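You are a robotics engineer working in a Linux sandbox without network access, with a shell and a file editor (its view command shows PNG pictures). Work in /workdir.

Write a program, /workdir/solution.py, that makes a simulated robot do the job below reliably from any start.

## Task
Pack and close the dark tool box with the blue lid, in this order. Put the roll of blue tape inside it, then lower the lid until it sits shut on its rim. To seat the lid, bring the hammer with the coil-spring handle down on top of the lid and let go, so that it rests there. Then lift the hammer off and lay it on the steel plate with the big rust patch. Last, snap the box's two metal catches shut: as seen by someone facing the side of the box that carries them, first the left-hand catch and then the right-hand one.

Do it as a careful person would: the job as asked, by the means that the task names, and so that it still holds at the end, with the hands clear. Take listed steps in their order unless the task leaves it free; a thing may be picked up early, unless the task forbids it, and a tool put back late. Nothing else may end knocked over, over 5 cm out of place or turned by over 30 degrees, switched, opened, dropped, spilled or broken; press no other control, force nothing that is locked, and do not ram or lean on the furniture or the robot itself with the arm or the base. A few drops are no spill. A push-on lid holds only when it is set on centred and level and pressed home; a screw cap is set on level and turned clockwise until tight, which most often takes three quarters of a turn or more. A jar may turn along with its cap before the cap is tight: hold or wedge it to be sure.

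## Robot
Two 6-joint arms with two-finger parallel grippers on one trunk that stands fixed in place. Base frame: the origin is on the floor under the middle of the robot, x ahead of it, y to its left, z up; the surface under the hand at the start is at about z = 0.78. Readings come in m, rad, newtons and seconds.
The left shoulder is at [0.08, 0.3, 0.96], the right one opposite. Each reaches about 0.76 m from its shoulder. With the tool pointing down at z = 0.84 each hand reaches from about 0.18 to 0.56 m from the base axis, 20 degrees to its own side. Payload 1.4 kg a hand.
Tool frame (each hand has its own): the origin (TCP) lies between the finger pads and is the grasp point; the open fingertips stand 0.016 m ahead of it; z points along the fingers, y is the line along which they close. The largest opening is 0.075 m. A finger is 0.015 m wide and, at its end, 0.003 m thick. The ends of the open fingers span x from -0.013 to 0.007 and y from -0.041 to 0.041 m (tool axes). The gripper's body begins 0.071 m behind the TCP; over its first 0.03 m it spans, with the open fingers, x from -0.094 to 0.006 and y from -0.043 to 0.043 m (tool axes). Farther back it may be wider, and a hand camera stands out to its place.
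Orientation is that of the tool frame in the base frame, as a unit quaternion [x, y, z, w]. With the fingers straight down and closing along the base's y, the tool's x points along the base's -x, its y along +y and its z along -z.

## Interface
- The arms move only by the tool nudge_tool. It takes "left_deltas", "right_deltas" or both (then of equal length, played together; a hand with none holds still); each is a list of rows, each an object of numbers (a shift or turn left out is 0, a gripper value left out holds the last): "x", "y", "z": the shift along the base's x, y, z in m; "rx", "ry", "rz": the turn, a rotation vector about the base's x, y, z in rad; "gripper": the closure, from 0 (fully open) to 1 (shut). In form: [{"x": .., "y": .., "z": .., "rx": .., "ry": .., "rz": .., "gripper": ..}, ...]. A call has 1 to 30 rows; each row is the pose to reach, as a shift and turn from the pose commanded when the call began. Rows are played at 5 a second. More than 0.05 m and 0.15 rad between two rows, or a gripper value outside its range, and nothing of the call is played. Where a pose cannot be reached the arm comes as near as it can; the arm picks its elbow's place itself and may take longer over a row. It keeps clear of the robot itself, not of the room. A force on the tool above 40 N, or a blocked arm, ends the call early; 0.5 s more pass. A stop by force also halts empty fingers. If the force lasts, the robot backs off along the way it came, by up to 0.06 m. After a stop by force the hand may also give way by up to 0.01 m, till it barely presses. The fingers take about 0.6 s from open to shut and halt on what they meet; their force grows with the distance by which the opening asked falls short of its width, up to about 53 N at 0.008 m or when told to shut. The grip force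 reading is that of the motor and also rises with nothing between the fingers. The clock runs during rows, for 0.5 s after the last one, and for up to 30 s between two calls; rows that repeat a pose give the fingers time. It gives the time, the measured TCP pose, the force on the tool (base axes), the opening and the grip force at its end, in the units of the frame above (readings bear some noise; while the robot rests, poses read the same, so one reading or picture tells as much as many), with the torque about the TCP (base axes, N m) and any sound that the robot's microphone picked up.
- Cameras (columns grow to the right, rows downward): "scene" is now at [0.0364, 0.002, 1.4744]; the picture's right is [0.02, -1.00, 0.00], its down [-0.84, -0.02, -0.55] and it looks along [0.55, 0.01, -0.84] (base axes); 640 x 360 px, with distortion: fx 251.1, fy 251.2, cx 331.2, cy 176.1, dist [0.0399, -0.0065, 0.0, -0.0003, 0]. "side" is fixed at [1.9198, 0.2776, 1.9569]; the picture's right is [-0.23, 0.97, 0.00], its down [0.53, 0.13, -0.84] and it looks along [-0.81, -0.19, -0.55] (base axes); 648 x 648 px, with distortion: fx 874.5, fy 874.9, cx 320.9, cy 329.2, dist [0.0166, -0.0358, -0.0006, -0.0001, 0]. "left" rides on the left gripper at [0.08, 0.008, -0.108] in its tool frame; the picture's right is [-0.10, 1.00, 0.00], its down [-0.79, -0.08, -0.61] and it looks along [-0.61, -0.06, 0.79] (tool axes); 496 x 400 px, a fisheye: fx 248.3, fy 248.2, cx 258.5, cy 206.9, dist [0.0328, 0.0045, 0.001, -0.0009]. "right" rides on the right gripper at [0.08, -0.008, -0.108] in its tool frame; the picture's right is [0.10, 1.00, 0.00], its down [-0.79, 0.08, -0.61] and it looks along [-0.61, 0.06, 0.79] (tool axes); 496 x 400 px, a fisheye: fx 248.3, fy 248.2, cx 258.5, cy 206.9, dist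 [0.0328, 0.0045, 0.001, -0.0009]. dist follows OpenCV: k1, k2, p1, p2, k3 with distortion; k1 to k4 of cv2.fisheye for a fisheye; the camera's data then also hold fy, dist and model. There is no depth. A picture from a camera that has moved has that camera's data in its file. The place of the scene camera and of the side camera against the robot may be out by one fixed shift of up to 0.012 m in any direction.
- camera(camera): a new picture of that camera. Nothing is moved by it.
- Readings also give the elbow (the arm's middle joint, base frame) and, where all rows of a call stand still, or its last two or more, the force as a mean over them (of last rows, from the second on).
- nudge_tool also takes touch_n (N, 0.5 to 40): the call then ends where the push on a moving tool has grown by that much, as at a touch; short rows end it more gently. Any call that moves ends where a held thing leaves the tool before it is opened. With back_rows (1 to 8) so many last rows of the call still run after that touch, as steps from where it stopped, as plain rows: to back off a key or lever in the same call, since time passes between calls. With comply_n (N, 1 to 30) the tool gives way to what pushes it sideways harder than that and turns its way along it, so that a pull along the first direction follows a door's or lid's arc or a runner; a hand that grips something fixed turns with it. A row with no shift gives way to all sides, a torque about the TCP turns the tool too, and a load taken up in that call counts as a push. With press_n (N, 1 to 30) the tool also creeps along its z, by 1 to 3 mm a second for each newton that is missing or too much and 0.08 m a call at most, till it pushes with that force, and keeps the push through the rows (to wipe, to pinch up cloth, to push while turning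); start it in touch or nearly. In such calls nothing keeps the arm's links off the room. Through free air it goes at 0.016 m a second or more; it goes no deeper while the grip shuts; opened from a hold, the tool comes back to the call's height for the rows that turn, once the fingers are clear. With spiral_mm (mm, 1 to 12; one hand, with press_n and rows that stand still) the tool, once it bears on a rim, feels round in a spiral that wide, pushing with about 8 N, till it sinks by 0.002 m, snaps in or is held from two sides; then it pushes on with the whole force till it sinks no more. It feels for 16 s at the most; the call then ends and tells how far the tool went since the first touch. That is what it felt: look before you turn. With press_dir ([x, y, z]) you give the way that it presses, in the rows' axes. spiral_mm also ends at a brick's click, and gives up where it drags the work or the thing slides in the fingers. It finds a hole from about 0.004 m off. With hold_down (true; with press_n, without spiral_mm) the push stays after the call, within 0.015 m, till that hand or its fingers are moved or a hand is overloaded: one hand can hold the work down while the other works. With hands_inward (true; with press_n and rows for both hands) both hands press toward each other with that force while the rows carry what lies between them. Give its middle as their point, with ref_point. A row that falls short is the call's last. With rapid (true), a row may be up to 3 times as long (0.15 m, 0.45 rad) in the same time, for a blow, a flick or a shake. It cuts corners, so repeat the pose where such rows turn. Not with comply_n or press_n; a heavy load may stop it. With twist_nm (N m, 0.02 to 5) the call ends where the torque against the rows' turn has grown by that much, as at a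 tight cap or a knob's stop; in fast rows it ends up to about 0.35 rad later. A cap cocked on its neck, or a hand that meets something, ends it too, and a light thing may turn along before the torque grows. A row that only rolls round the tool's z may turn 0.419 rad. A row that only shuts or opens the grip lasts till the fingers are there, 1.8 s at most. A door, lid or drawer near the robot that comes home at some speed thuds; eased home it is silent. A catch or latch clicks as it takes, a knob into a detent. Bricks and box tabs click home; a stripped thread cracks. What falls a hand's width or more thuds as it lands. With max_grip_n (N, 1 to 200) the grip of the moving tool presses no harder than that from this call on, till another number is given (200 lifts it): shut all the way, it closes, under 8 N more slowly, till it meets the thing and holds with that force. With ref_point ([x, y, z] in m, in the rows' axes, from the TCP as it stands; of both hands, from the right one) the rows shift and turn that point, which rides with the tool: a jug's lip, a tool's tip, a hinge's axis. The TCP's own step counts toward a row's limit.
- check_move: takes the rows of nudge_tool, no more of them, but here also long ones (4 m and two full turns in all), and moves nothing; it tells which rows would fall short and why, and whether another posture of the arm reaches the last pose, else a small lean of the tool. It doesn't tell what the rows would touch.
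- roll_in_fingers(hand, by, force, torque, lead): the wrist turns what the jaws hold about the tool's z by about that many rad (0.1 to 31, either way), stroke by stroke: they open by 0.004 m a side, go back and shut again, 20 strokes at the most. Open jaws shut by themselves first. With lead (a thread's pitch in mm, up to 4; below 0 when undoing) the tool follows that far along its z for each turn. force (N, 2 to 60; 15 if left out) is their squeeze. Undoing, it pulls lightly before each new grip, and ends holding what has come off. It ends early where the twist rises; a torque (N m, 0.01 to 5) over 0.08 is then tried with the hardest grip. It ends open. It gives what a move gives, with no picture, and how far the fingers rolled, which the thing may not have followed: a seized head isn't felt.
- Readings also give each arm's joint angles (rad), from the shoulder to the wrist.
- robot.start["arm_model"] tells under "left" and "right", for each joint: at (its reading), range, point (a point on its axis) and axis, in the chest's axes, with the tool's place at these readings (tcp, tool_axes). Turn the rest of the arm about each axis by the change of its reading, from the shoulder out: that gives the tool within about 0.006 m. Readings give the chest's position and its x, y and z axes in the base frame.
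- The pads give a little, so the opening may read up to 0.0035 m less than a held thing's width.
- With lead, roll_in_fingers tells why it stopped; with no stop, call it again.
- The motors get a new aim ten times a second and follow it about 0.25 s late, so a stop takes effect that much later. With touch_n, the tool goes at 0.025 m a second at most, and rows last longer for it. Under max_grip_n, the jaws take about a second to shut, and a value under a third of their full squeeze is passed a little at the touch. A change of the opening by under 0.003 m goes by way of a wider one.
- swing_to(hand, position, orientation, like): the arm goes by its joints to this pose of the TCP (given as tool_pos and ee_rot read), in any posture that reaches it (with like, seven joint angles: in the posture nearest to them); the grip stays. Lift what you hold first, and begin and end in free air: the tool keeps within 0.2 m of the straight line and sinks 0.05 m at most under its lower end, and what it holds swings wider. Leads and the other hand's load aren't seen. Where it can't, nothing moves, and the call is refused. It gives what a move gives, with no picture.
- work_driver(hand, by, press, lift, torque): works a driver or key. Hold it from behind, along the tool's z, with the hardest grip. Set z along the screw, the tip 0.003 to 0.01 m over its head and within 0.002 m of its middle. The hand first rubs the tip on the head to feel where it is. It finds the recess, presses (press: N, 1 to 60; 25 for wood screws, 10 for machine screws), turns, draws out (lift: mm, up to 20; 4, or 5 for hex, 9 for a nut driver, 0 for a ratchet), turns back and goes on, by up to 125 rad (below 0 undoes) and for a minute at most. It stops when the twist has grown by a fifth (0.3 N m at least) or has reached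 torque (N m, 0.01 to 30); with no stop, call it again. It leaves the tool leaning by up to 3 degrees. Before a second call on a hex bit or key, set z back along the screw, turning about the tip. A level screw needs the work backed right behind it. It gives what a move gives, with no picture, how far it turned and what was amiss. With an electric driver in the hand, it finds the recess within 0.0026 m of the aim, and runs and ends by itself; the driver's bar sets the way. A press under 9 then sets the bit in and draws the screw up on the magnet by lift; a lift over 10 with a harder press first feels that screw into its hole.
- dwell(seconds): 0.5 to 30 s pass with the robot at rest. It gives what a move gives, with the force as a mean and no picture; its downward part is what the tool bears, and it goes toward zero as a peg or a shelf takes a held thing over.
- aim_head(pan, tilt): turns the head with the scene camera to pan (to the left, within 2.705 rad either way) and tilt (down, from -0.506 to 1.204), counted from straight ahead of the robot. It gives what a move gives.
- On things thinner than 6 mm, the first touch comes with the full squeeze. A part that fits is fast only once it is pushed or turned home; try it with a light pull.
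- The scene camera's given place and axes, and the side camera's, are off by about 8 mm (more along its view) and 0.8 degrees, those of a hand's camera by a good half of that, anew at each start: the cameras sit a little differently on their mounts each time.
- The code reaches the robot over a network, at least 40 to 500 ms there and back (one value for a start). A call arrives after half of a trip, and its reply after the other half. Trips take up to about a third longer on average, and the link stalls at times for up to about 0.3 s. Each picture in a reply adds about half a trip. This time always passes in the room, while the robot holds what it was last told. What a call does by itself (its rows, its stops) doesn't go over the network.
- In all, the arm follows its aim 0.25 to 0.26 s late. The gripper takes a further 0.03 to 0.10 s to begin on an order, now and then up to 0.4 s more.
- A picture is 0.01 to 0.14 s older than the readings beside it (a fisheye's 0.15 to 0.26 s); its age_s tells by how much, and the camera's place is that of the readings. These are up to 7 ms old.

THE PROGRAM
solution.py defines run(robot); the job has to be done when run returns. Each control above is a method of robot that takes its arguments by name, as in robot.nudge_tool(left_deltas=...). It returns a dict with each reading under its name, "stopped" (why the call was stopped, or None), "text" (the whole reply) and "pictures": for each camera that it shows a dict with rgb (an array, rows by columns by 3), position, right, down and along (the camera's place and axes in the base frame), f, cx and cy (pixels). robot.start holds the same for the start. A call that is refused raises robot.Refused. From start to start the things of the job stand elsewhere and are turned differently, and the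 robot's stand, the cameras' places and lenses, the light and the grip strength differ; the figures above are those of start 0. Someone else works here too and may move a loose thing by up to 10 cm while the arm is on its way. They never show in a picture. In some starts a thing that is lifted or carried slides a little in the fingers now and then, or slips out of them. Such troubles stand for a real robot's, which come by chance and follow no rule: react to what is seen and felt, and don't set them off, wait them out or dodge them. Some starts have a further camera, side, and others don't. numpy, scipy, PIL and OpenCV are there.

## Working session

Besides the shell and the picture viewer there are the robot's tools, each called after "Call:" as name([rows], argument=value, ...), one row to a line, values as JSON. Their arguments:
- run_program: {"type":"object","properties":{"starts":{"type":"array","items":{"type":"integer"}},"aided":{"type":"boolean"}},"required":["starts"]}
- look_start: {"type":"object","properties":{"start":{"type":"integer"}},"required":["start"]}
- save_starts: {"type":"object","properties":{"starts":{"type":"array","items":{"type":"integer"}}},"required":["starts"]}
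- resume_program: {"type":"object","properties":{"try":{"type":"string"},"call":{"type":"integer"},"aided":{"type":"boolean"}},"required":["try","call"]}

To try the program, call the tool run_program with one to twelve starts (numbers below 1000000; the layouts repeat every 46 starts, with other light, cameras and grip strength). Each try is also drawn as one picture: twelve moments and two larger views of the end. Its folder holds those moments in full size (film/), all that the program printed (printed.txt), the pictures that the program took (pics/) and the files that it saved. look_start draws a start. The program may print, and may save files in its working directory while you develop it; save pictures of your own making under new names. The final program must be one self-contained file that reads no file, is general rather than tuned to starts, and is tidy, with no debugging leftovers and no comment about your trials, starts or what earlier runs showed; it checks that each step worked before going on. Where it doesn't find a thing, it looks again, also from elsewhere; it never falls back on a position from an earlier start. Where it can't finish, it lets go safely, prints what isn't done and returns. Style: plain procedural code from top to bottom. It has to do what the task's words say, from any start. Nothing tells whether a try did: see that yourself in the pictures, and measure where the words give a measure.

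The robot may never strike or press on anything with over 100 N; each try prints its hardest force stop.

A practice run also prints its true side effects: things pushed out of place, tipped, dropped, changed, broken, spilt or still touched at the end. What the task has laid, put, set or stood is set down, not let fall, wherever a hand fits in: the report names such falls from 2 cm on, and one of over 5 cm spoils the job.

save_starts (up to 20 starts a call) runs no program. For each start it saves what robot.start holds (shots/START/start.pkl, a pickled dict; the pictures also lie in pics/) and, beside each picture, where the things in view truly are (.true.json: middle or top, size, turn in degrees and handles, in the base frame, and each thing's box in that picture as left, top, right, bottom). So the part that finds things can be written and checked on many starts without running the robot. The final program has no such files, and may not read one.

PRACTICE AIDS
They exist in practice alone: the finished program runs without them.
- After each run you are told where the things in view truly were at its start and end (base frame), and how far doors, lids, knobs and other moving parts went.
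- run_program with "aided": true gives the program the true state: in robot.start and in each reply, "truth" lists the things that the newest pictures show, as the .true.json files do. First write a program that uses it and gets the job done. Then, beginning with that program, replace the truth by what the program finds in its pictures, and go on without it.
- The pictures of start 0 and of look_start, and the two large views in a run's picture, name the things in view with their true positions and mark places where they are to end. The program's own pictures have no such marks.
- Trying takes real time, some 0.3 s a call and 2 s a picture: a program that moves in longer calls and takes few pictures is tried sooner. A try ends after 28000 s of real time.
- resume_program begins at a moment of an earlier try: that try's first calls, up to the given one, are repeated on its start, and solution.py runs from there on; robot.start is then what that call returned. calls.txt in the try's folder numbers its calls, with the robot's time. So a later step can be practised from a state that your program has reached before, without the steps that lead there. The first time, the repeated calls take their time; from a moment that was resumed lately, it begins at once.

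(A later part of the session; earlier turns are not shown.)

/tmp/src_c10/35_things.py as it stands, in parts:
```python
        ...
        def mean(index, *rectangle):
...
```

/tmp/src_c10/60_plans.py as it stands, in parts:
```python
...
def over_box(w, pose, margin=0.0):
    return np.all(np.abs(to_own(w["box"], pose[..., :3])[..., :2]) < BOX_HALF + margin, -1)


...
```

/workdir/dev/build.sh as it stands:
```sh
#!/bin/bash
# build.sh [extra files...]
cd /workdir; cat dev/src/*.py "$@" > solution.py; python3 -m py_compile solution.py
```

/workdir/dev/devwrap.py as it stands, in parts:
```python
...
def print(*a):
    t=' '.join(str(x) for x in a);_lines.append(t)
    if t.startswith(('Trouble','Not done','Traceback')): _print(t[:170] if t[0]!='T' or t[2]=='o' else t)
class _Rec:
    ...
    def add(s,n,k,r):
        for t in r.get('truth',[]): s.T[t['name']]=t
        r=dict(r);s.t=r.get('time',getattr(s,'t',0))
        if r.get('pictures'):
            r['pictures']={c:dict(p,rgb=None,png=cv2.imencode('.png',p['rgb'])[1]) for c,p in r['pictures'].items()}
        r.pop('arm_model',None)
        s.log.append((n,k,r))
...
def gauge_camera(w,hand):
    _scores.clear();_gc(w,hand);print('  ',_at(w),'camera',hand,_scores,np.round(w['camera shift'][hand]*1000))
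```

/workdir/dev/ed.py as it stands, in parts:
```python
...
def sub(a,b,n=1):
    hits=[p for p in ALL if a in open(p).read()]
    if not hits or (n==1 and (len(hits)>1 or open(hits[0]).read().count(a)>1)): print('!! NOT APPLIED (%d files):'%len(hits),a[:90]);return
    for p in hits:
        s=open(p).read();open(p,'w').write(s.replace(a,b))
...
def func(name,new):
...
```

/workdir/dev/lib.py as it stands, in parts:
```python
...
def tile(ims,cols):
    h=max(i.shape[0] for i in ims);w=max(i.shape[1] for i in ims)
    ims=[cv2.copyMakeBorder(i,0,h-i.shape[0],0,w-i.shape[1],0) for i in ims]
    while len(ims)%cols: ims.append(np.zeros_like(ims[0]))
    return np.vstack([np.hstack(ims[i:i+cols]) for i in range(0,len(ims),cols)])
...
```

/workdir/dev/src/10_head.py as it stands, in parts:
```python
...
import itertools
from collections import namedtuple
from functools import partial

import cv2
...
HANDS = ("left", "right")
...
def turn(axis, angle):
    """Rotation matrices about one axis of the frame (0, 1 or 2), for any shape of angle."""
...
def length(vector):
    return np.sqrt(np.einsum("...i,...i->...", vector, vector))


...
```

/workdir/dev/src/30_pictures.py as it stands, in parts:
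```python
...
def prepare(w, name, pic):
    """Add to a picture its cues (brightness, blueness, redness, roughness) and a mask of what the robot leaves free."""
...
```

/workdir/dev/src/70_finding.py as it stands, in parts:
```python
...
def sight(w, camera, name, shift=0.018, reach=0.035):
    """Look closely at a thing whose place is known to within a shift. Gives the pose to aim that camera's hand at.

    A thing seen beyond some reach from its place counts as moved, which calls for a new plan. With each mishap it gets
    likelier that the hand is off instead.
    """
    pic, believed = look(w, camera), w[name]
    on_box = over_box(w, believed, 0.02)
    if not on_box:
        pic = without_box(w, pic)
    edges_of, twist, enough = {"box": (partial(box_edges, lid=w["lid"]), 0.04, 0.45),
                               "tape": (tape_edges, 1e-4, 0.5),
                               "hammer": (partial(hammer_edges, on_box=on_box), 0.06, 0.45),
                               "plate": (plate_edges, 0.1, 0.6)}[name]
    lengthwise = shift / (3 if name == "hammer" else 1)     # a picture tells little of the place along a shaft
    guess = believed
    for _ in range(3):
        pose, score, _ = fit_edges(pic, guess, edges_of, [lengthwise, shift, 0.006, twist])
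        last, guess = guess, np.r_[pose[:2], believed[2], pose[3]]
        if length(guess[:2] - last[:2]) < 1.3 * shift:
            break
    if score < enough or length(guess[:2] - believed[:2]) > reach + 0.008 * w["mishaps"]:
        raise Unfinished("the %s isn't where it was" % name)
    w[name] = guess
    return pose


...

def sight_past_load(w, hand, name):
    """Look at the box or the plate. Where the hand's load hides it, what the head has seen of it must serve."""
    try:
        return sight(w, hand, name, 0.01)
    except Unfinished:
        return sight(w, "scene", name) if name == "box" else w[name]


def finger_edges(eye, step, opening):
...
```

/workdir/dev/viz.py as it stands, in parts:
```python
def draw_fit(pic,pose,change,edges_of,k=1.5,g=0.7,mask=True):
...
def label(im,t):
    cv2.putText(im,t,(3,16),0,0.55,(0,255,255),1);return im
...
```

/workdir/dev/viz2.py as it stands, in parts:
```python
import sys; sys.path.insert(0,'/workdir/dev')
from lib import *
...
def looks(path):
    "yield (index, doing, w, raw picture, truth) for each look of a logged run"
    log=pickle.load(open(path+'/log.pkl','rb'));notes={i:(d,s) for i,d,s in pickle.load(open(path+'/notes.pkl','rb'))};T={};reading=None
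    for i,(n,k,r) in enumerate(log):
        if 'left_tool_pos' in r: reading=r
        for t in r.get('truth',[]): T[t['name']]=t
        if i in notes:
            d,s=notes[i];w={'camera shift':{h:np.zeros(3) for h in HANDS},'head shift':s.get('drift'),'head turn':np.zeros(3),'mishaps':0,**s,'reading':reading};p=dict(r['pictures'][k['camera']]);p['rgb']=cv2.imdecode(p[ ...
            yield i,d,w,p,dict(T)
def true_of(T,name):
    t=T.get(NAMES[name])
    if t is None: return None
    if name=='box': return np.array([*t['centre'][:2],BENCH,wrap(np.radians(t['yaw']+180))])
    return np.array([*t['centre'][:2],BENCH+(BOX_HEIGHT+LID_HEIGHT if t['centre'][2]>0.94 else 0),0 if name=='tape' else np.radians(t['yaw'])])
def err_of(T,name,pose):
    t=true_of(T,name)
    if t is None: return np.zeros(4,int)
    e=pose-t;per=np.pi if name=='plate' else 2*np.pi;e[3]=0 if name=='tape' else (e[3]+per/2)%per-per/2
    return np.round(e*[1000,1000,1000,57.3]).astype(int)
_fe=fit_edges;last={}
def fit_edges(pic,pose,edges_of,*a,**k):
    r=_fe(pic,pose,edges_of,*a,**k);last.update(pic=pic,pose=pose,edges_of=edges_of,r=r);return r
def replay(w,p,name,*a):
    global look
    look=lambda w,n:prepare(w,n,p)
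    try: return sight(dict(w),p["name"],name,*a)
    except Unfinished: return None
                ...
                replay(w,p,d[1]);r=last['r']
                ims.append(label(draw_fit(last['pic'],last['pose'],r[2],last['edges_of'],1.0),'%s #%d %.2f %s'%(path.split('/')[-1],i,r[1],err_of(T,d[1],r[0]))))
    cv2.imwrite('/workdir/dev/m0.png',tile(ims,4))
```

View /workdir/runs/025_start273/film.png

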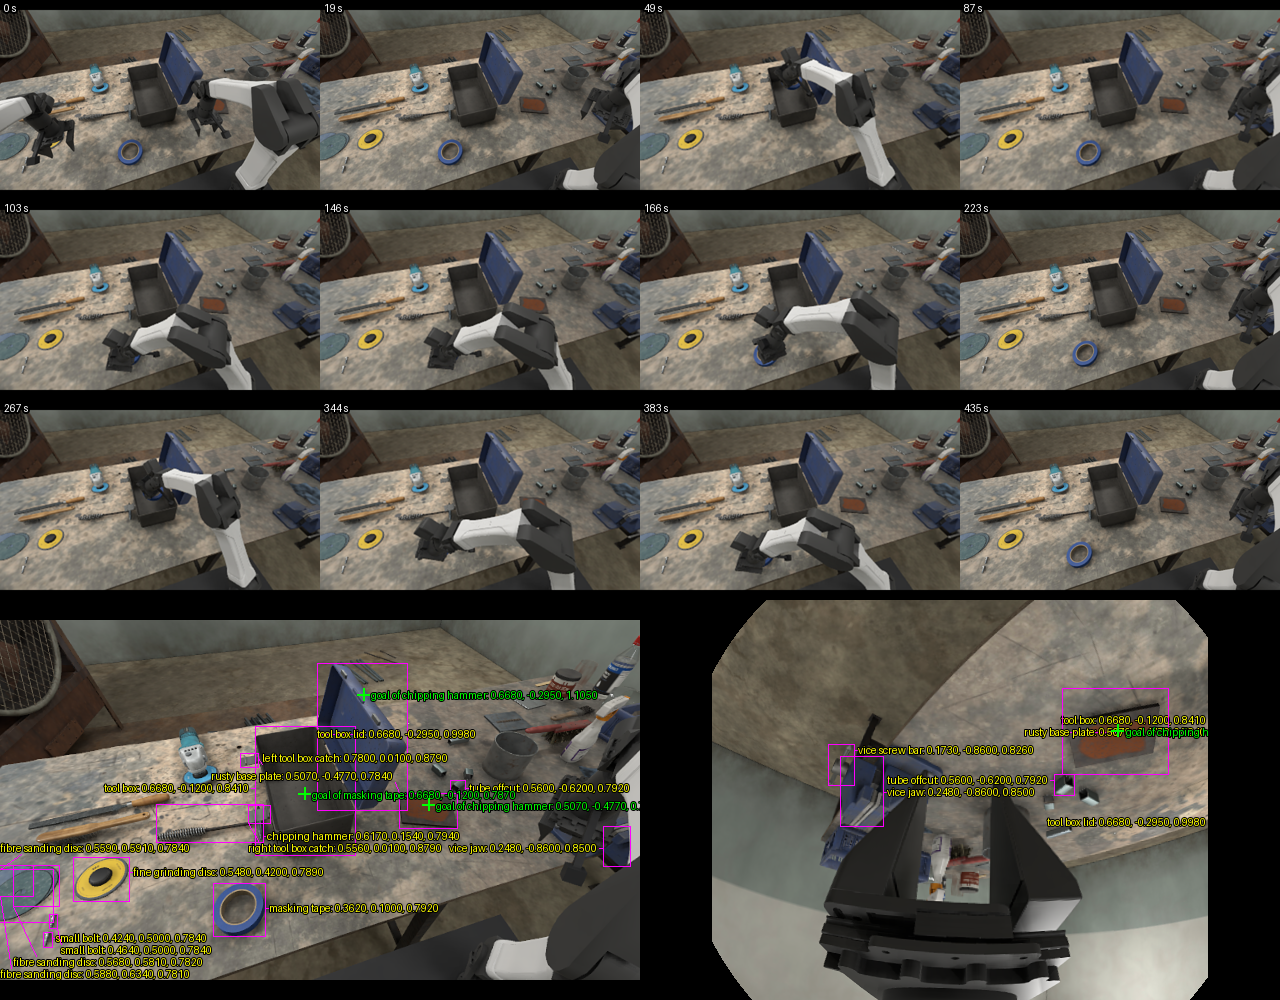

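```bash
cd /workdir && cat > dev/t_past.py <<'EOF'
import sys; sys.path.insert(0,'/workdir/dev')
from viz2 import *
import viz2
ims=[]
for path,ids in (('runs/025_start273',(27,172)),('runs/022_start273',(35,)),('runs/025_start21203',(27,28,26))):
    for i,d,w,p,T in looks(path):
        if i in ids and d and d[0]=='sight':
            replay(w,p,d[1],0.01);r=last['r'];print(r[2])
            ims.append(label(draw_fit(last['pic'],last['pose'],r[2],last['edges_of'],1.6),'%s #%d %.2f %s'%(path.split('/')[-1],i,r[1],err_of(T,d[1],r[0]))))
cv2.imwrite('/workdir/dev/m0.png',tile(ims,2))
EOF
python3 dev/t_past.py; grep -h "sight .* box 0.01" runs/0{16,17,18,19,20,21,22,24,25}*/dev.txt | grep "lid 1.83" | grep err | sed 's/.*sight//' | awk '{print}' | python3 -c "
import sys,re,numpy as np
r=[list(map(int,re.search(r'err \[(.*?)\]',l)[1].split()))+[l.count(',')+1] for l in sys.stdin]
r=np.array(r);print(len(r),r.mean(0),r.std(0));print(np.sort(r[:,0]))"
```

```text
[-0.01  0.    0.01  0.02 -0.03  0.03 -0.01]
[-0.01  0.    0.01  0.02 -0.03  0.03 -0.01]
[-0.01 -0.    0.01  0.01 -0.02  0.04 -0.01]
[ 0.    0.    0.01  0.01 -0.05  0.03 -0.01]
52 [-0.5        -1.86538462  1.65384615 -0.26923077  1.32692308] [18.54568165  4.49798607  9.20677972  1.44269226  0.57916232]
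[-54 -52 -41 -34 -34 -33 -25 -23 -14 -12  -6  -5  -5  -4  -3  -3  -2   0
   0   0   0   1   1   2   2   3   3   3   4   5   5   5   6   6   7   7
   8   9   9  11  11  13  14  15  15  15  16  17  20  27  27  37]
```

View /workdir/dev/m0.png

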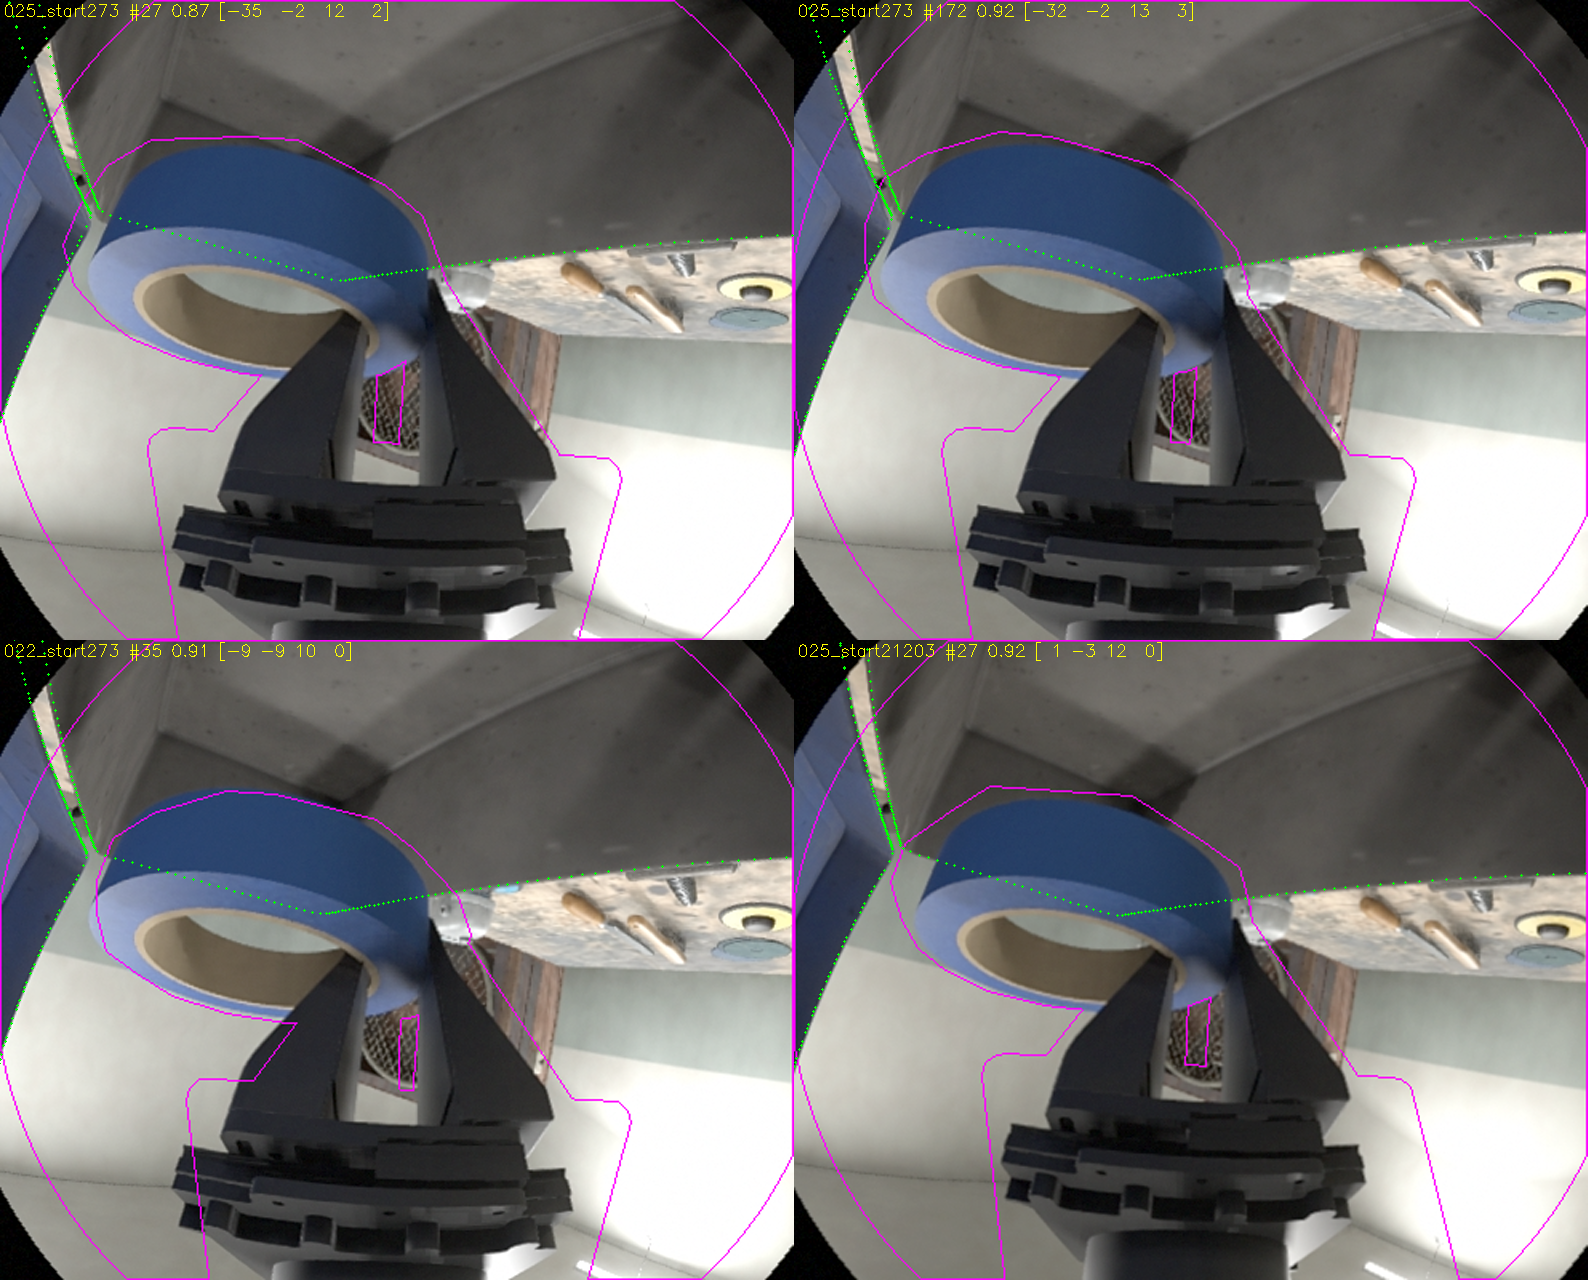

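```bash
cd /workdir && cat > dev/t_sights.py <<'EOF'
"replay all logged hand-camera sights; errors in the thing's own axes"
import sys; sys.path.insert(0,'/workdir/dev')
from viz2 import *
import viz2,re,os
from multiprocessing import Pool
cv2.setNumThreads(1)
kinds=sys.argv[1].split(',');out=sys.argv[2]
def job(path):
    log=pickle.load(open(path+'/log.pkl','rb'));r=log[0][2]
    if r.get('time',0)>0 or not r.get('pictures') or 'truth' not in r: return []
    w0={'reading':r,'held':None,'camera shift':{h:np.zeros(3) for h in HANDS}}
    for h in HANDS:
        p=dict(r['pictures'][h]);p['rgb']=cv2.imdecode(p['png'],1)
        viz2.look=lambda w,n:prepare(w,n,p)
        gauge_camera(w0,h)
    args={int(m[1]):m[2] for m in re.finditer(r'#(\d+) t\d+ sight \w+ \w+ ([\d.]*)',open(path+'/dev.txt').read())}
    rows=[];first=True
    for i,d,w,p,T in looks(path):
        if not(d and d[0]=='sight' and p['name'] in HANDS): continue
        name=d[1];kind='%s-%s'%(name,p['name'])+('-open' if w['lid']>0 else '-shut')*(name=='box')+('-load' if w['held'] else '')+('-first' if first else '')
        if name!='box' and w[name][2]>0.9: kind+='-lid'
        if name=='tape' and over_box(w,w['tape']): kind+='-inbox'
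        extra=(0.018,0.07) if first else ((float(args[i]),) if args.get(i) else ());first=False
        if kinds!=['all'] and not any(k in kind for k in kinds): continue
        w['camera shift']=w0['camera shift']
        t=true_of(T,name)
        if t is None or length((t-w[name])[:2])>0.04: continue
        pose=replay(w,p,name,*extra)
        if pose is None: rows.append((kind,path[5:],i,None,last['r'][1]));continue
        e=err_of(T,name,pose).astype(float);e[:2]=(turn(2,-t[3])@np.r_[e[:2],0])[:2]
        rows.append((kind,path[5:],i,e,last['r'][1]))
    return rows
paths=[];seen=set()
for p in sorted(glob.glob('runs/0*/notes.pkl'))[::-1]:
    p=p[:-10];s=p.split('start')[1]
    if s not in seen and os.path.exists(p+'/dev.txt') and int(p[5:8])>=12: seen.add(s);paths.append(p)
def safe(p):
    try: return job(p)
    except Exception as e: print(p,repr(e));return []
with Pool(2) as pool: rows=sum(pool.map(safe,paths,1),[])
pickle.dump(rows,open(out,'wb'))
for kind in sorted({r[0] for r in rows}):
    R=[r for r in rows if r[0]==kind];G=[r for r in R if r[3] is not None];E=np.array([r[3] for r in G]).reshape(-1,4)
    if not len(E): print(kind,len(R),'all failed');continue
    dev=length(E[:,:2]-np.median(E[:,:2],0));worst=np.argsort(-dev)[:3]
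    print('%-26s n %3d failed %2d mean %s sd %s'%(kind,len(R),len(R)-len(G),np.round(E.mean(0)).astype(int),np.round(E.std(0),1)),*['%s#%d%s'%(G[k][1].replace('_start','/'),G[k][2],np.round(G[k][3][:2]).astype(int)) for k in worst])
EOF
time python3 dev/t_sights.py all /tmp/s_a.pkl
```

```text
box-left-open              n  18 failed  0 mean [11  1 -4 -1] sd [8.7 5.2 7.2 1. ] 013/95#32[32 -3] 021/397#65[31  8] 016/38#33[ 0 -8]
box-left-open-first        n  69 failed  0 mean [ 5 -7 -1  0] sd [3.8 5.7 3.5 1. ] 025/273#8[ -3 -18] 016/181#6[ -1 -18] 019/227#6[ -2 -17]
box-left-open-load         n  20 failed  0 mean [ 9  1 -4 -1] sd [7.  5.8 7.5 0.7] 013/95#24[27  2] 016/38#24[-2 -8] 016/31#25[19 -8]
box-left-shut              n 183 failed  2 mean [ 2 -4  1  0] sd [7.5 6.1 8.4 1. ] 012/82#151[  0 -27] 016/41#172[ 22 -15] 025/18#143[-11 -21]
box-left-shut-load         n  64 failed  4 mean [ 2 -1  0  0] sd [6.7 6.4 7.7 1. ] 012/89#72[ 16 -27] 015/28#70[-13  -8] 013/135#72[ -7 -14]
box-right-open             n 118 failed  1 mean [5 1 2 0] sd [8.7 4.5 5.4 1.3] 014/17#33[28  0] 022/324#34[28  3] 012/89#32[-17   3]
box-right-open-load        n  59 failed  2 mean [ 1 -1  3  0] sd [15.3  3.3  6.2  1.4] 025/273#136[-47  -2] 025/273#63[-41  -2] 025/273#209[-33  -3]
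box-right-shut             n  15 failed  0 mean [-2  6  4  0] sd [8.  6.2 8.1 0.9] 012/75#102[-18   8] 025/489#144[-11  14] 013/135#108[-7 -2]
box-right-shut-load        n  36 failed  2 mean [2 1 4 0] sd [6.  2.5 5.5 0.8] 012/75#94[-11   8] 014/17#69[14 -1] 012/86#99[11  7]
hammer-left                n 141 failed  0 mean [-3 -4  1 -1] sd [8.  5.1 6.1 1.7] 013/135#60[24  5] 013/135#62[21  2] 014/22#59[-29  -1]
hammer-left-lid            n   9 failed  0 mean [-9 -4  2  0] sd [9.8 4.2 5.8 1.6] 013/9#84[-35  -4] 012/46#82[-1 -9] 013/4#79[-3  4]
hammer-right               n 100 failed  3 mean [-3 -6  6  0] sd [10.9  5.8  7.   2. ] 014/21#63[-30 -22] 016/181#93[ 22 -15] 012/86#86[23  3]
hammer-right-lid           n 159 failed  0 mean [-2 -7  4  0] sd [5.5 6.2 5.9 1.9] 016/38#88[21 -8] 015/213#111[  7 -23] 015/213#113[  7 -23]
plate-right                n  18 failed  0 mean [-1 -1  2  0] sd [5.6 3.  6.4 1.7] 013/10#111[ 9 -8] 013/4#107[ 8 -7] 013/9#112[8 1]
plate-right-load           n  72 failed 38 mean [ 0 -1  5  0] sd [6.4 4.1 3.9 1.9] 013/10#102[20 -8] 013/4#98[13 -6] 016/34#134[-12  -8]
tape-left                  n  38 failed  0 mean [ 0  3 -2  0] sd [2.2 5.8 3.8 0. ] 016/31#15[-1 -8] 015/25#12[-4 -7] 016/31#13[ 1 -7]
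tape-left-inbox            n  19 failed  0 mean [0 3 0 0] sd [3.7 5.  8.4 0. ] 021/397#46[7 8] 016/38#34[ 2 -7] 015/167#33[-3 10]
tape-right                 n 114 failed  1 mean [-3  5  4  0] sd [4.6 7.9 5.4 0. ] 013/26#14[  6 -10] 012/49#14[ 5 -9] 014/17#14[ 8 -7]
tape-right-inbox           n  59 failed  4 mean [0 4 9 0] sd [3.  5.  5.9 0. ] 021/100#35[ 7 16] 013/10#35[ 3 14] 021/100#59[ 1 14]
real	6m50.316s
user	12m34.963s
sys	0m38.017s
```

```bash
cd /workdir && python3 - <<'EOF'
exec(open('dev/ed.py').read())
sub("""    lengthwise = shift / (3 if name == "hammer" else 1)     # a picture tells little of the place along a shaft
""","""    slender = name == "hammer" or (name == "box" and w["lid"] > 0 and over_box(w, pic["pivot"]))
    lengthwise = shift / (3 if slender else 1)    # a picture tells little of the place along a shaft or a long rim
""")
func("sight_past_load",'''
def sight_past_load(w, hand, name):
    """Look at the box or the plate. Where the load hides it, or the hand keeps erring, the head's view must serve."""
    if w["mishaps"] % 3 < 2:
        with suppress(Unfinished):
            return sight(w, hand, name, 0.01)
    return sight(w, "scene", name) if name == "box" else w[name]
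''')
sub("from collections import namedtuple\n","from collections import namedtuple\nfrom contextlib import suppress\n")
EOF
awk 'length>120' dev/src/*.py; time python3 dev/t_sights.py box-left-open,box-right-open /tmp/s_b.pkl
```

```text
box-left-open              n  18 failed  0 mean [ 9  1 -4 -1] sd [7.7 4.8 7.3 0.9] 013/95#32[32 -3] 016/38#33[ 0 -8] 016/31#34[18 -6]
box-left-open-first        n  69 failed  0 mean [ 5 -7 -1  0] sd [3.9 5.6 3.5 1. ] 025/273#8[ -3 -18] 019/227#6[ -3 -17] 016/181#6[ -1 -18]
box-left-open-load         n  20 failed  0 mean [ 6  0 -4 -1] sd [4.6 5.  7.5 0.8] 021/100#25[ 1 -8] 021/397#34[15  6] 013/95#24[15  2]
box-right-open             n 118 failed  0 mean [4 1 2 0] sd [8.7 4.  5.4 1.3] 012/89#32[-22   3] 016/181#34[-20   3] 012/89#38[-16  -3]
box-right-open-load        n  59 failed  0 mean [ 5 -1  3  0] sd [7.1 3.5 6.1 1.2] 016/41#35[20  3] 012/82#25[-12  -4] 012/86#25[17 -2]
real	1m58.764s
user	3m38.026s
sys	0m11.600s
```

```bash
cd /workdir && sed -n 80,262p dev/src/60_plans.py
```

```text
def hammer_hold_cost(choice):
    """Near the point of balance, with the camera well clear of the coil or the head, and little tilt."""
    point, rot = hold_of("hammer", choice)
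    gap = distance_to(hammer_blocks(np.zeros(4)), point + apply(rot, CAMERA)) - 0.022
    return (100 * excess(0.012 - gap) + 30 * excess(0.028 - gap) + 0.3 * ((choice[:, 3] - BALANCE_AT) / 0.025) ** 2
            + 1.5 * choice[:, 2] ** 2 + 0.2 * choice[:, 1] ** 2)


def cheapest(plans):
    return min(plans, key=lambda plan: plan.cost)


def plan_tape(w):
    """The hand, its grip on the wall of the roll, and the roll's place in the box."""
    blocks = obstacles(w, ["tape"])
    walls = [(centre, axes, half + 0.005) for centre, axes, half in box_blocks(w, w["lid"])]

    def place(rows):
        return stack(rows[..., 3], rows[..., 4], BOX_FLOOR, rows[..., 5] - rows[..., 2])

    def cost(rows):
        hold = hold_of("tape", rows)
        return (visit_cost(w, hand, w["tape"], hold, blocks, OPENING["tape"])
                + visit_cost(w, hand, within(w["box"], place(rows)), hold, walls, 0.036)
                + 0.2 * rows[:, 1] ** 2 + 5 * np.abs(rows[:, 4]))

    plans = []
    for hand, side in itertools.product(HANDS, (-1, 1)):
        low, high = [side, -0.45, -3.6, -0.12, -0.025, -2.4], [side, 0.8, 3.6, 0.1, 0.025, 2.4]
        row, value = minimise(cost, low, high, 60, 60, 1800)
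        plans.append(Plan(value, hand, hold_of("tape", row), place(row), hold_of("tape", row)))
    return cheapest(plans)


def balanced_on(x, y, z, yaw):
    """The hammer's pose with its point of balance over a point."""
    return stack(x - BALANCE_AT * np.cos(yaw), y - BALANCE_AT * np.sin(yaw), z, yaw)


def unsteadiness(pose):
    """0 where the hammer, at a pose in the box's frame, has head and coil well on the lid and keeps off the bar."""
    def beyond(points, margin):
        own = to_base(pose[:, None], np.array(points, float))[..., :2]
        return excess(np.abs(own) - (BOX_HALF - margin)).sum((1, 2))

    bar = block(np.zeros(4), [0, 0, 0], [0.083, BAR_HALF[1], 1])
    gap = distance_to([bar], to_base(pose[:, None], hammer_line())).min(1)
    bearing, ends = [[HEAD_AT, 0, 0], [-0.04, 0, 0]], [[COIL_FROM, 0, 0], [HEAD_AT, -0.04, 0], [HEAD_AT, 0.04, 0]]
    return 100 * beyond(bearing, 0.02) + 15 * beyond(bearing, 0.04) + 3 * beyond(ends, 0.01) + 100 * excess(0.032 - gap)


def plan_carry(w, hand, support, low, high, level, place_cost, then=None):
    """Plans, one for each quarter turn, to take the hammer to a place (within bounds, at a level) on a support.

    The hammer may be set down rolled a little. If another hand is to take it on from there, that must be easy too.
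    """
    blocks = obstacles(w, ["hammer"])

    def place(rows):
        return balanced_on(rows[..., 0], rows[..., 1], level, rows[..., 2])

    def rolled(rows):
        return hold_of("hammer", rows[..., 4:8] + stack(0, 0, rows[..., 3], 0))

    def cost(rows):
        goal = within(support, place(rows))
        total = (visit_cost(w, hand, w["hammer"], hold_of("hammer", rows[:, 4:8]), blocks, OPENING["hammer"])
                 + visit_cost(w, hand, goal, rolled(rows), blocks, 0.025)
                 + hammer_hold_cost(rows[:, 4:8]) + 2 * np.abs(rows[:, 3]) + place_cost(place(rows)))
        if then is not None:
            total += visit_cost(w, then, goal, hold_of("hammer", rows[:, 8:]), blocks, OPENING["hammer"])
            total += hammer_hold_cost(rows[:, 8:])
        return total

    holds = 1 if then is None else 2
    bests = [minimise(cost, [*low, yaw - 0.9, -0.25] + holds * HOLD_LOW, [*high, yaw + 0.9, 0.25] + holds * HOLD_HIGH,
                      50, 45 * holds, 1200) for yaw in np.radians([0, 90, 180, 270])]
    return [Plan(value, hand, hold_of("hammer", row[4:8]), place(row), rolled(row)) for row, value in bests]


def crowding(w, pose, clutter):
    """How near the hammer, at a pose, comes to the box and to other things on the bench."""
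    parts = to_base(pose[:, None], hammer_line())
    return 50 * excess(0.055 - distance_to(obstacles(w, ["hammer"]), parts).min(1)) + 1.5 * clutter(parts).max(1)


def plan_seating(w, hands=HANDS):
    """The hammer's way onto the lid, to a place where the right hand can take it."""
    return cheapest(plan for hand in hands
                    for plan in plan_carry(w, hand, w["box"], [-0.18, -0.08], [0.0, 0.08], BOX_HEIGHT + LID_HEIGHT,
                                           unsteadiness, "right" if hand == "left" else None))


def plan_relay(w, clutter):
    """The hammer's way to a place beside the box, within the bench as it is known, for the right hand to go on from."""
    known = np.vstack([w["bench"], to_base(w["hammer"], hammer_line()), to_base(w["box"], body_solid())])
    sides = ConvexHull(known[:, :2]).equations

    def place_cost(place):
        goal = within(w["box"], place)
        bearing = to_base(goal[:, None], stack([HEAD_AT, -0.08], 0, 0))[..., :2]
        outside = (bearing @ sides[:, :2].T + sides[:, 2]).max((1, 2))
        return crowding(w, goal, clutter) + 100 * excess(outside + 0.01)

    plans = plan_carry(w, "left", w["box"], [-0.45, -0.1], [-0.1, 0.35], 0.0, place_cost, "right")
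    onward = [plan_seating({**w, "hammer": within(w["box"], plan.place)}, ["right"]) for plan in plans]
    return cheapest(plan._replace(cost=max(plan.cost, seating.cost)) for plan, seating in zip(plans, onward))


def plan_laying(w, clutter):
    """The hammer's way onto the plate, with its point of balance near the middle, and by choice lengthwise."""
    def place_cost(place):
        off = length(to_base(place, 0.7 * BALANCE_AT * X)[:, :2])
        return crowding(w, within(w["plate"], place), clutter) + 0.4 * np.sin(place[:, 3]) ** 4 + 30 * off

    return cheapest(plan_carry(w, "right", w["plate"], [-0.012, -0.012], [0.012, 0.012], PLATE_HEIGHT, place_cost))


def lid_grip(box, angle, choice):
    """The tool's pose on the lid's bar. A choice holds the place along it, pitch, and tilt when open, ajar and shut."""
    stations = [0, 0.7, LID_AJAR, LID_OPEN]
    shares = [np.interp(angle, stations, knots) for knots in ([0, 0, 0, 1], [0, 0, 1, 0], [1, 0, 0, 0])]
    tcp = to_base(box, on_lid(angle, BAR + stack(choice[..., 0], 0, 0)))
    return tcp, astride(box[3], choice[..., 1], angle + choice[..., 2:] @ shares)


def plan_lid(w):
    """The right hand's grip on the bar, for the whole way down."""
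    balls, others = tool_balls(0.045)[16:], obstacles(w, ["box"])
    stations = [(w["lid"], STANDOFF), (w["lid"], 0), (LID_AJAR, 0), (1.05, 0), (0.7, 0), (0.35, 0), (0, 0)]

    def cost(choices):
        costs = []
        for angle, back in stations:
            tcp, rot = lid_grip(w["box"], angle, choices)
            costs.append(awkwardness("right", tcp - back * rot[..., 2], rot, balls, box_blocks(w, angle) + others))
        return np.max(costs, 0) + np.mean(costs, 0) + choices[:, 2:] ** 2 @ [0.8, 5, 2]

    return minimise(cost, [-0.045, 0, -0.8, -0.4, -0.1], [0.03, 0.85, 0.1, 0.2, 0.8], 40, 35, 300)


def push_poses(box, stroke, choice):
    """The tool's places, from a standoff on, and its axes, for the corner of its fingertips to follow a stroke.

    The stroke is given in the box's frame. A choice holds a shift along the box, and the tool's heading, dip and roll,
    all as for the side with the catches; on the hinge's side they are mirrored.
    """
    side = np.sign(stroke[0, 1])
    shift, heading, dip, roll = choice.T
    own = turn(2, side * heading) @ turn(1, dip - np.pi / 2) @ DOWN @ turn(2, side * roll)
    corner = apply(own, np.array([-0.003, 0, FINGERTIP])) - stack(shift, side * 0.01 * np.abs(own[..., 1, 0]), 0)
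    tcps, rot = [to_base(box, point - corner) for point in stroke], turn(2, box[3]) @ own
    return np.array([level_with(tcps[0], rot, STANDOFF)] + tcps), rot


def plan_push(w, hand, stroke, pushed, near=None):
    """A hand's posture for a stroke that pushes the box or one of its catches; if need be, near a given posture."""
    before, during, balls = obstacles(w), obstacles(w, [pushed]), tool_balls(0.0)

    def cost(choices):
        tcps, rot = push_poses(w["box"], stroke, choices)
        costs = np.r_[awkwardness(hand, tcps[:2], rot, balls, before),
                      awkwardness(hand, tcps[2:5], rot, balls, during, 0.008)]
        return costs.max(0) + 2 * excess(choices[:, 2] - 0.35) + 0.4 * (1 + np.sin(choices[:, 1])) - 20 * choices[:, 0]

    low, high = np.array([-0.012, -1.7, -0.1, -2.0]), np.array([0.0, 0.0, 0.7, 2.0])
    if near is not None:
        low, high = np.maximum(low, near - 0.15), np.minimum(high, near + 0.15)
    return minimise(cost, low, high, 50, 50, 1200)


def plan_turning(w):
    """The box's pose when it is turned no more than the left hand needs to get well at the far catch."""
    allowed = w["box"]
    for angle in np.radians([0, 6, 10, 15, 20]):
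        turned = {**w, "box": w["box"] + [0, 0, 0, angle]}
        if distance_to(box_blocks(turned, 0.0), to_base(w["hammer"], hammer_line())).min() < 0.025:
            break
        allowed = turned["box"]
        if plan_push(turned, "left", CATCH_PIVOTS["left"] + CATCH_STROKE, "left")[1] < 0.35:
            break
    return allowed
```

```bash
cd /workdir && dev/build.sh dev/devwrap.py
```

```text
(no output)
```

Call:
run_program(starts=[273,95,89,181], aided=true)

```text
start 273: the program ran to its end; ended at 442 s after 212 calls; force stops 0; side effects: none; picture: runs/026_start273/film.png
truly, at the start (base frame, m): masking tape middle [0.358, 0.05, 0.792], turned -156.0 degrees; tool box middle [0.668, -0.12, 0.841], turned 180.0 degrees; tool box lid middle [0.668, -0.295, 0.998], turned to 105.0 degrees (shut 0.0, open 105.0); chipping hammer middle [0.617, 0.154, 0.794], turned -94.0 degrees; rusty base plate middle [0.507, -0.477, 0.784], turned 68.0 degrees; left tool box catch middle [0.78, 0.01, 0.879], turned to 90.0 degrees (shut 0.0, open 90.0); right tool box catch middle [0.556, 0.01, 0.879], turned to 90.0 degrees (shut 0.0, open 90.0); fine grinding disc middle [0.548, 0.42, 0.789], turned 120.0 degrees; small bolt middle [0.424, 0.5, 0.784], turned 90.0 degrees; small bolt middle [0.464, 0.5, 0.784], turned 90.0 degrees; fibre sanding disc middle [0.568, 0.581, 0.782], turned 120.0 degrees; fibre sanding disc middle [0.559, 0.591, 0.784], turned 160.0 degrees; wire brush middle [0.7, 0.45, 0.8], turned 90.0 degrees; fibre sanding disc middle [0.588, 0.634, 0.781], turned 90.0 degrees; tube offcut middle [0.56, -0.62, 0.792], turned 110.0 degrees; flat file middle [0.78, 0.458, 0.789], turned 90.0 degrees
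truly, at the end (base frame, m): masking tape middle [0.648, -0.136, 0.796], turned 164.0 degrees; tool box middle [0.66, -0.121, 0.841], turned -175.0 degrees; tool box lid middle [0.66, -0.119, 0.947], turned to -0.0 degrees (shut 0.0, open 105.0); chipping hammer middle [0.49, -0.495, 0.801], turned 79.0 degrees; rusty base plate middle [0.507, -0.477, 0.784], turned 68.0 degrees; left tool box catch middle [0.762, 0.002, 0.901], turned to 0.0 degrees (shut 0.0, open 90.0); right tool box catch middle [0.538, -0.018, 0.901], turned to 0.0 degrees (shut 0.0, open 90.0); small bolt middle [0.424, 0.5, 0.784], turned 90.0 degrees; small bolt middle [0.464, 0.5, 0.784], turned 90.0 degrees; vice jaw middle [0.248, -0.86, 0.85], slid to -0.0 (shut 0.0, open 0.08); vice screw bar middle [0.173, -0.86, 0.826], turned to -0.0 degrees (shut 0.0, open 200.0); fine grinding disc middle [0.548, 0.42, 0.789], turned 120.0 degrees; fibre sanding disc middle [0.559, 0.591, 0.784], turned 160.0 degrees; fibre sanding disc middle [0.568, 0.581, 0.782], turned 120.0 degrees; tube offcut middle [0.56, -0.62, 0.792], turned 110.0 degrees
truly, parts that move: tool box lid turns from 0 (shut) to 105 (open) degrees: 105 at the start, -0 to 105 on the way, -0 at the end; left tool box catch turns from 0 (shut) to 90 (open) degrees: 90 at the start, -0 to 90 on the way, 0 at the end; right tool box catch turns from 0 (shut) to 90 (open) degrees: 90 at the start, -0 to 90 on the way, 0 at the end; vice jaw slides from 0 (shut) to 80 (open) mm: -0 at the start, -0 to -0 on the way, -0 at the end; vice screw bar turns from 0 (shut) to 200 (open) degrees: -0 at the start, -0 to -0 on the way, -0 at the end; socket switch turns from -10 (shut) to 10 (open) degrees: 10 at the start, 10 to 10 on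 the way, 10 at the end; spindle lock button slides from 0 (shut) to 4 (open) mm: -0 at the start, -0 to -0 on the way, -0 at the end; grinder switch slides from 0 (shut) to 10 (open) mm: -0 at the start, -0 to -0 on the way, -0 at the end

start 95: the program ran to its end; ended at 402 s after 187 calls; force stops 0; side effects: none; picture: runs/026_start95/film.png
truly, at the start (base frame, m): masking tape middle [0.551, 0.137, 0.792], turned 167.0 degrees; tool box middle [0.592, -0.072, 0.841], turned -175.0 degrees; tool box lid middle [0.609, -0.246, 0.998], turned to 105.0 degrees (shut 0.0, open 105.0); chipping hammer middle [0.61, 0.335, 0.794], turned 173.0 degrees; rusty base plate middle [0.648, -0.329, 0.784], turned -67.0 degrees; left tool box catch middle [0.691, 0.068, 0.879], turned to 90.0 degrees (shut 0.0, open 90.0); right tool box catch middle [0.468, 0.046, 0.879], turned to 90.0 degrees (shut 0.0, open 90.0); vice screw bar middle [0.373, -0.76, 0.826], turned to -0.0 degrees (shut 0.0, open 200.0); vice jaw middle [0.448, -0.76, 0.85], slid to -0.0 (shut 0.0, open 0.08); small bolt middle [0.624, 0.6, 0.784], turned 90.0 degrees; tube offcut middle [0.76, -0.52, 0.792], turned 110.0 degrees; small bolt middle [0.664, 0.6, 0.784], turned 90.0 degrees; fine grinding disc middle [0.748, 0.52, 0.789], turned 120.0 degrees
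truly, at the end (base frame, m): masking tape middle [0.58, -0.082, 0.796], turned -174.0 degrees; tool box middle [0.593, -0.072, 0.841], turned -174.0 degrees; tool box lid middle [0.593, -0.07, 0.947], turned to -0.0 degrees (shut 0.0, open 105.0); chipping hammer middle [0.671, -0.33, 0.8], turned 164.0 degrees; rusty base plate middle [0.648, -0.329, 0.784], turned -67.0 degrees; left tool box catch middle [0.693, 0.052, 0.901], turned to 0.0 degrees (shut 0.0, open 90.0); right tool box catch middle [0.47, 0.031, 0.901], turned to 0.0 degrees (shut 0.0, open 90.0); vice screw bar middle [0.373, -0.76, 0.826], turned to -0.0 degrees (shut 0.0, open 200.0); vice jaw middle [0.448, -0.76, 0.85], slid to -0.0 (shut 0.0, open 0.08); socket switch middle [0.524, 0.745, 0.834], turned to 10.0 degrees (shut -10.0, open 10.0)
truly, parts that move: tool box lid turns from 0 (shut) to 105 (open) degrees: 105 at the start, -0 to 105 on the way, -0 at the end; left tool box catch turns from 0 (shut) to 90 (open) degrees: 90 at the start, -0 to 90 on the way, 0 at the end; right tool box catch turns from 0 (shut) to 90 (open) degrees: 90 at the start, -0 to 90 on the way, 0 at the end; vice screw bar turns from 0 (shut) to 200 (open) degrees: -0 at the start, -0 to -0 on the way, -0 at the end; vice jaw slides from 0 (shut) to 80 (open) mm: -0 at the start, -0 to -0 on the way, -0 at the end; socket switch turns from -10 (shut) to 10 (open) degrees: 10 at the start, 10 to 10 on the way, 10 at the end; spindle lock button slides from 0 (shut) to 4 (open) mm: -0 at the start, -0 to -0 on the way, -0 at the end
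Trouble, trying to put the tape in the box: the tape isn't where it was
Trouble, trying to rest the hammer on the lid: the left hand was stopped: stopped in row 1 (left hand): the held thing left the tool; the commanded pose is now the measur

start 89: the program ran to its end; ended at 454 s after 214 calls; force stops 0; side effects: none; picture: runs/026_start89/film.png
truly, at the start (base frame, m): masking tape middle [0.358, 0.05, 0.792], turned -156.0 degrees; tool box middle [0.668, -0.12, 0.841], turned 180.0 degrees; tool box lid middle [0.668, -0.295, 0.998], turned to 105.0 degrees (shut 0.0, open 105.0); chipping hammer middle [0.617, 0.154, 0.794], turned -94.0 degrees; rusty base plate middle [0.507, -0.477, 0.784], turned 68.0 degrees; left tool box catch middle [0.78, 0.01, 0.879], turned to 90.0 degrees (shut 0.0, open 90.0); right tool box catch middle [0.556, 0.01, 0.879], turned to 90.0 degrees (shut 0.0, open 90.0); fine grinding disc middle [0.548, 0.42, 0.789], turned 120.0 degrees; small bolt middle [0.424, 0.5, 0.784], turned 90.0 degrees; small bolt middle [0.464, 0.5, 0.784], turned 90.0 degrees; fibre sanding disc middle [0.568, 0.581, 0.782], turned 120.0 degrees; fibre sanding disc middle [0.559, 0.591, 0.784], turned 160.0 degrees; socket switch middle [0.324, 0.645, 0.834], turned to 10.0 degrees (shut -10.0, open 10.0); wire brush middle [0.7, 0.45, 0.8], turned 90.0 degrees; fibre sanding disc middle [0.588, 0.634, 0.781], turned 90.0 degrees; tube offcut middle [0.56, -0.62, 0.792], turned 110.0 degrees
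truly, at the end (base frame, m): masking tape middle [0.661, -0.129, 0.796], turned 178.0 degrees; tool box middle [0.663, -0.122, 0.841], turned -174.0 degrees; tool box lid middle [0.663, -0.12, 0.947], turned to -0.0 degrees (shut 0.0, open 105.0); chipping hammer middle [0.5, -0.498, 0.8], turned 80.0 degrees; rusty base plate middle [0.507, -0.477, 0.784], turned 68.0 degrees; left tool box catch middle [0.762, 0.003, 0.901], turned to 0.0 degrees (shut 0.0, open 90.0); right tool box catch middle [0.54, -0.021, 0.901], turned to 0.0 degrees (shut 0.0, open 90.0); socket switch middle [0.324, 0.645, 0.834], turned to 10.0 degrees (shut -10.0, open 10.0); grinder plug middle [0.325, 0.73, 0.842], turned 90.0 degrees; small bolt middle [0.424, 0.5, 0.784], turned 90.0 degrees; small bolt middle [0.464, 0.5, 0.784], turned 90.0 degrees; vice jaw middle [0.248, -0.86, 0.85], slid to -0.0 (shut 0.0, open 0.08); vice screw bar middle [0.173, -0.86, 0.826], turned to -0.0 degrees (shut 0.0, open 200.0); fine grinding disc middle [0.548, 0.42, 0.789], turned 120.0 degrees; fibre sanding disc middle [0.559, 0.591, 0.784], turned 160.0 degrees; fibre sanding disc middle [0.568, 0.581, 0.782], turned 120.0 degrees
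truly, parts that move: tool box lid turns from 0 (shut) to 105 (open) degrees: 105 at the start, -0 to 105 on the way, -0 at the end; left tool box catch turns from 0 (shut) to 90 (open) degrees: 90 at the start, -0 to 90 on the way, 0 at the end; right tool box catch turns from 0 (shut) to 90 (open) degrees: 90 at the start, -0 to 90 on the way, 0 at the end; socket switch turns from -10 (shut) to 10 (open) degrees: 10 at the start, 10 to 10 on the way, 10 at the end; vice jaw slides from 0 (shut) to 80 (open) mm: -0 at the start, -0 to -0 on the way, -0 at the end; vice screw bar turns from 0 (shut) to 200 (open) degrees: -0 at the start, -0 to -0 on the way, -0 at the end; spindle lock button slides from 0 (shut) to 4 (open) mm: -0 at the start, -0 to -0 on the way, -0 at the end; grinder switch slides from 0 (shut) to 10 (open) mm: -0 at the start, -0 to -0 on the way, -0 at the end

start 181: the program ran to its end; ended at 457 s after 213 calls; force stops 0; side effects: none; picture: runs/026_start181/film.png
truly, at the start (base frame, m): masking tape middle [0.358, 0.05, 0.792], turned -156.0 degrees; tool box middle [0.668, -0.12, 0.841], turned 180.0 degrees; tool box lid middle [0.668, -0.295, 0.998], turned to 105.0 degrees (shut 0.0, open 105.0); chipping hammer middle [0.617, 0.154, 0.794], turned -94.0 degrees; rusty base plate middle [0.507, -0.477, 0.784], turned 68.0 degrees; left tool box catch middle [0.78, 0.01, 0.879], turned to 90.0 degrees (shut 0.0, open 90.0); right tool box catch middle [0.556, 0.01, 0.879], turned to 90.0 degrees (shut 0.0, open 90.0); fine grinding disc middle [0.548, 0.42, 0.789], turned 120.0 degrees; small bolt middle [0.424, 0.5, 0.784], turned 90.0 degrees; small bolt middle [0.464, 0.5, 0.784], turned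 90.0 degrees; fibre sanding disc middle [0.568, 0.581, 0.782], turned 120.0 degrees; fibre sanding disc middle [0.559, 0.591, 0.784], turned 160.0 degrees; wire brush middle [0.7, 0.45, 0.8], turned 90.0 degrees; fibre sanding disc middle [0.588, 0.634, 0.781], turned 90.0 degrees; tube offcut middle [0.56, -0.62, 0.792], turned 110.0 degrees; flat file middle [0.78, 0.458, 0.789], turned 90.0 degrees
truly, at the end (base frame, m): masking tape middle [0.653, -0.138, 0.796], turned 173.0 degrees; tool box middle [0.663, -0.124, 0.841], turned -174.0 degrees; tool box lid middle [0.663, -0.122, 0.947], turned to -0.0 degrees (shut 0.0, open 105.0); chipping hammer middle [0.496, -0.495, 0.8], turned 79.0 degrees; rusty base plate middle [0.507, -0.477, 0.784], turned 68.0 degrees; left tool box catch middle [0.763, 0.0, 0.901], turned to 0.0 degrees (shut 0.0, open 90.0); right tool box catch middle [0.54, -0.021, 0.901], turned to 0.1 degrees (shut 0.0, open 90.0); small bolt middle [0.424, 0.5, 0.784], turned 90.0 degrees; small bolt middle [0.464, 0.5, 0.784], turned 90.0 degrees; vice jaw middle [0.248, -0.86, 0.85], slid to -0.0 (shut 0.0, open 0.08); vice screw bar middle [0.173, -0.86, 0.826], turned to -0.0 degrees (shut 0.0, open 200.0); fine grinding disc middle [0.548, 0.42, 0.789], turned 120.0 degrees; fibre sanding disc middle [0.559, 0.591, 0.784], turned 160.0 degrees; tube offcut middle [0.56, -0.62, 0.792], turned 110.0 degrees; fibre sanding disc middle [0.568, 0.581, 0.782], turned 120.0 degrees; fibre sanding disc middle [0.588, 0.634, 0.781], turned 90.0 degrees
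truly, parts that move: tool box lid turns from 0 (shut) to 105 (open) degrees: 105 at the start, -0 to 105 on the way, -0 at the end; left tool box catch turns from 0 (shut) to 90 (open) degrees: 90 at the start, -0 to 90 on the way, 0 at the end; right tool box catch turns from 0 (shut) to 90 (open) degrees: 90 at the start, 0.1 to 90 on the way, 0.1 at the end; vice jaw slides from 0 (shut) to 80 (open) mm: -0 at the start, -0 to -0 on the way, -0 at the end; vice screw bar turns from 0 (shut) to 200 (open) degrees: -0 at the start, -0 to -0 on the way, -0 at the end; socket switch turns from -10 (shut) to 10 (open) degrees: 10 at the start, 10 to 10 on the way, 10 at the end; spindle lock button slides from 0 (shut) to 4 (open) mm: -0 at the start, -0 to -0 on the way, -0 at the end; grinder switch slides from 0 (shut) to 10 (open) mm: -0 at the start, -0 to -0 on the way, -0 at the end
```

```bash
cd /workdir && dev/build.sh && cp solution.py /tmp/final_b.py && python3 - <<'EOF'
import random,glob
random.seed(20251222)
used={int(p.split('start')[1]) for p in glob.glob('runs/*_start*') if p.split('start')[1].isdigit()}
res=list(range(46));random.shuffle(res)
s=[46*random.randrange(100,21000)+r for r in res]
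assert not set(s)&used
for i in range(0,46,12): print(s[i:i+12])
EOF
```

```text
[625597, 180572, 278892, 322025, 619705, 794338, 786284, 738863, 617070, 617919, 552309, 431209]
[236958, 366189, 682966, 42518, 59819, 172077, 795526, 934844, 171373, 878026, 57673, 232190]
[281494, 597098, 129827, 333208, 963048, 407063, 601550, 98344, 793761, 959100, 868855, 772744]
[623133, 412523, 631639, 630860, 606283, 9521, 703269, 446181, 165644, 674026]
```

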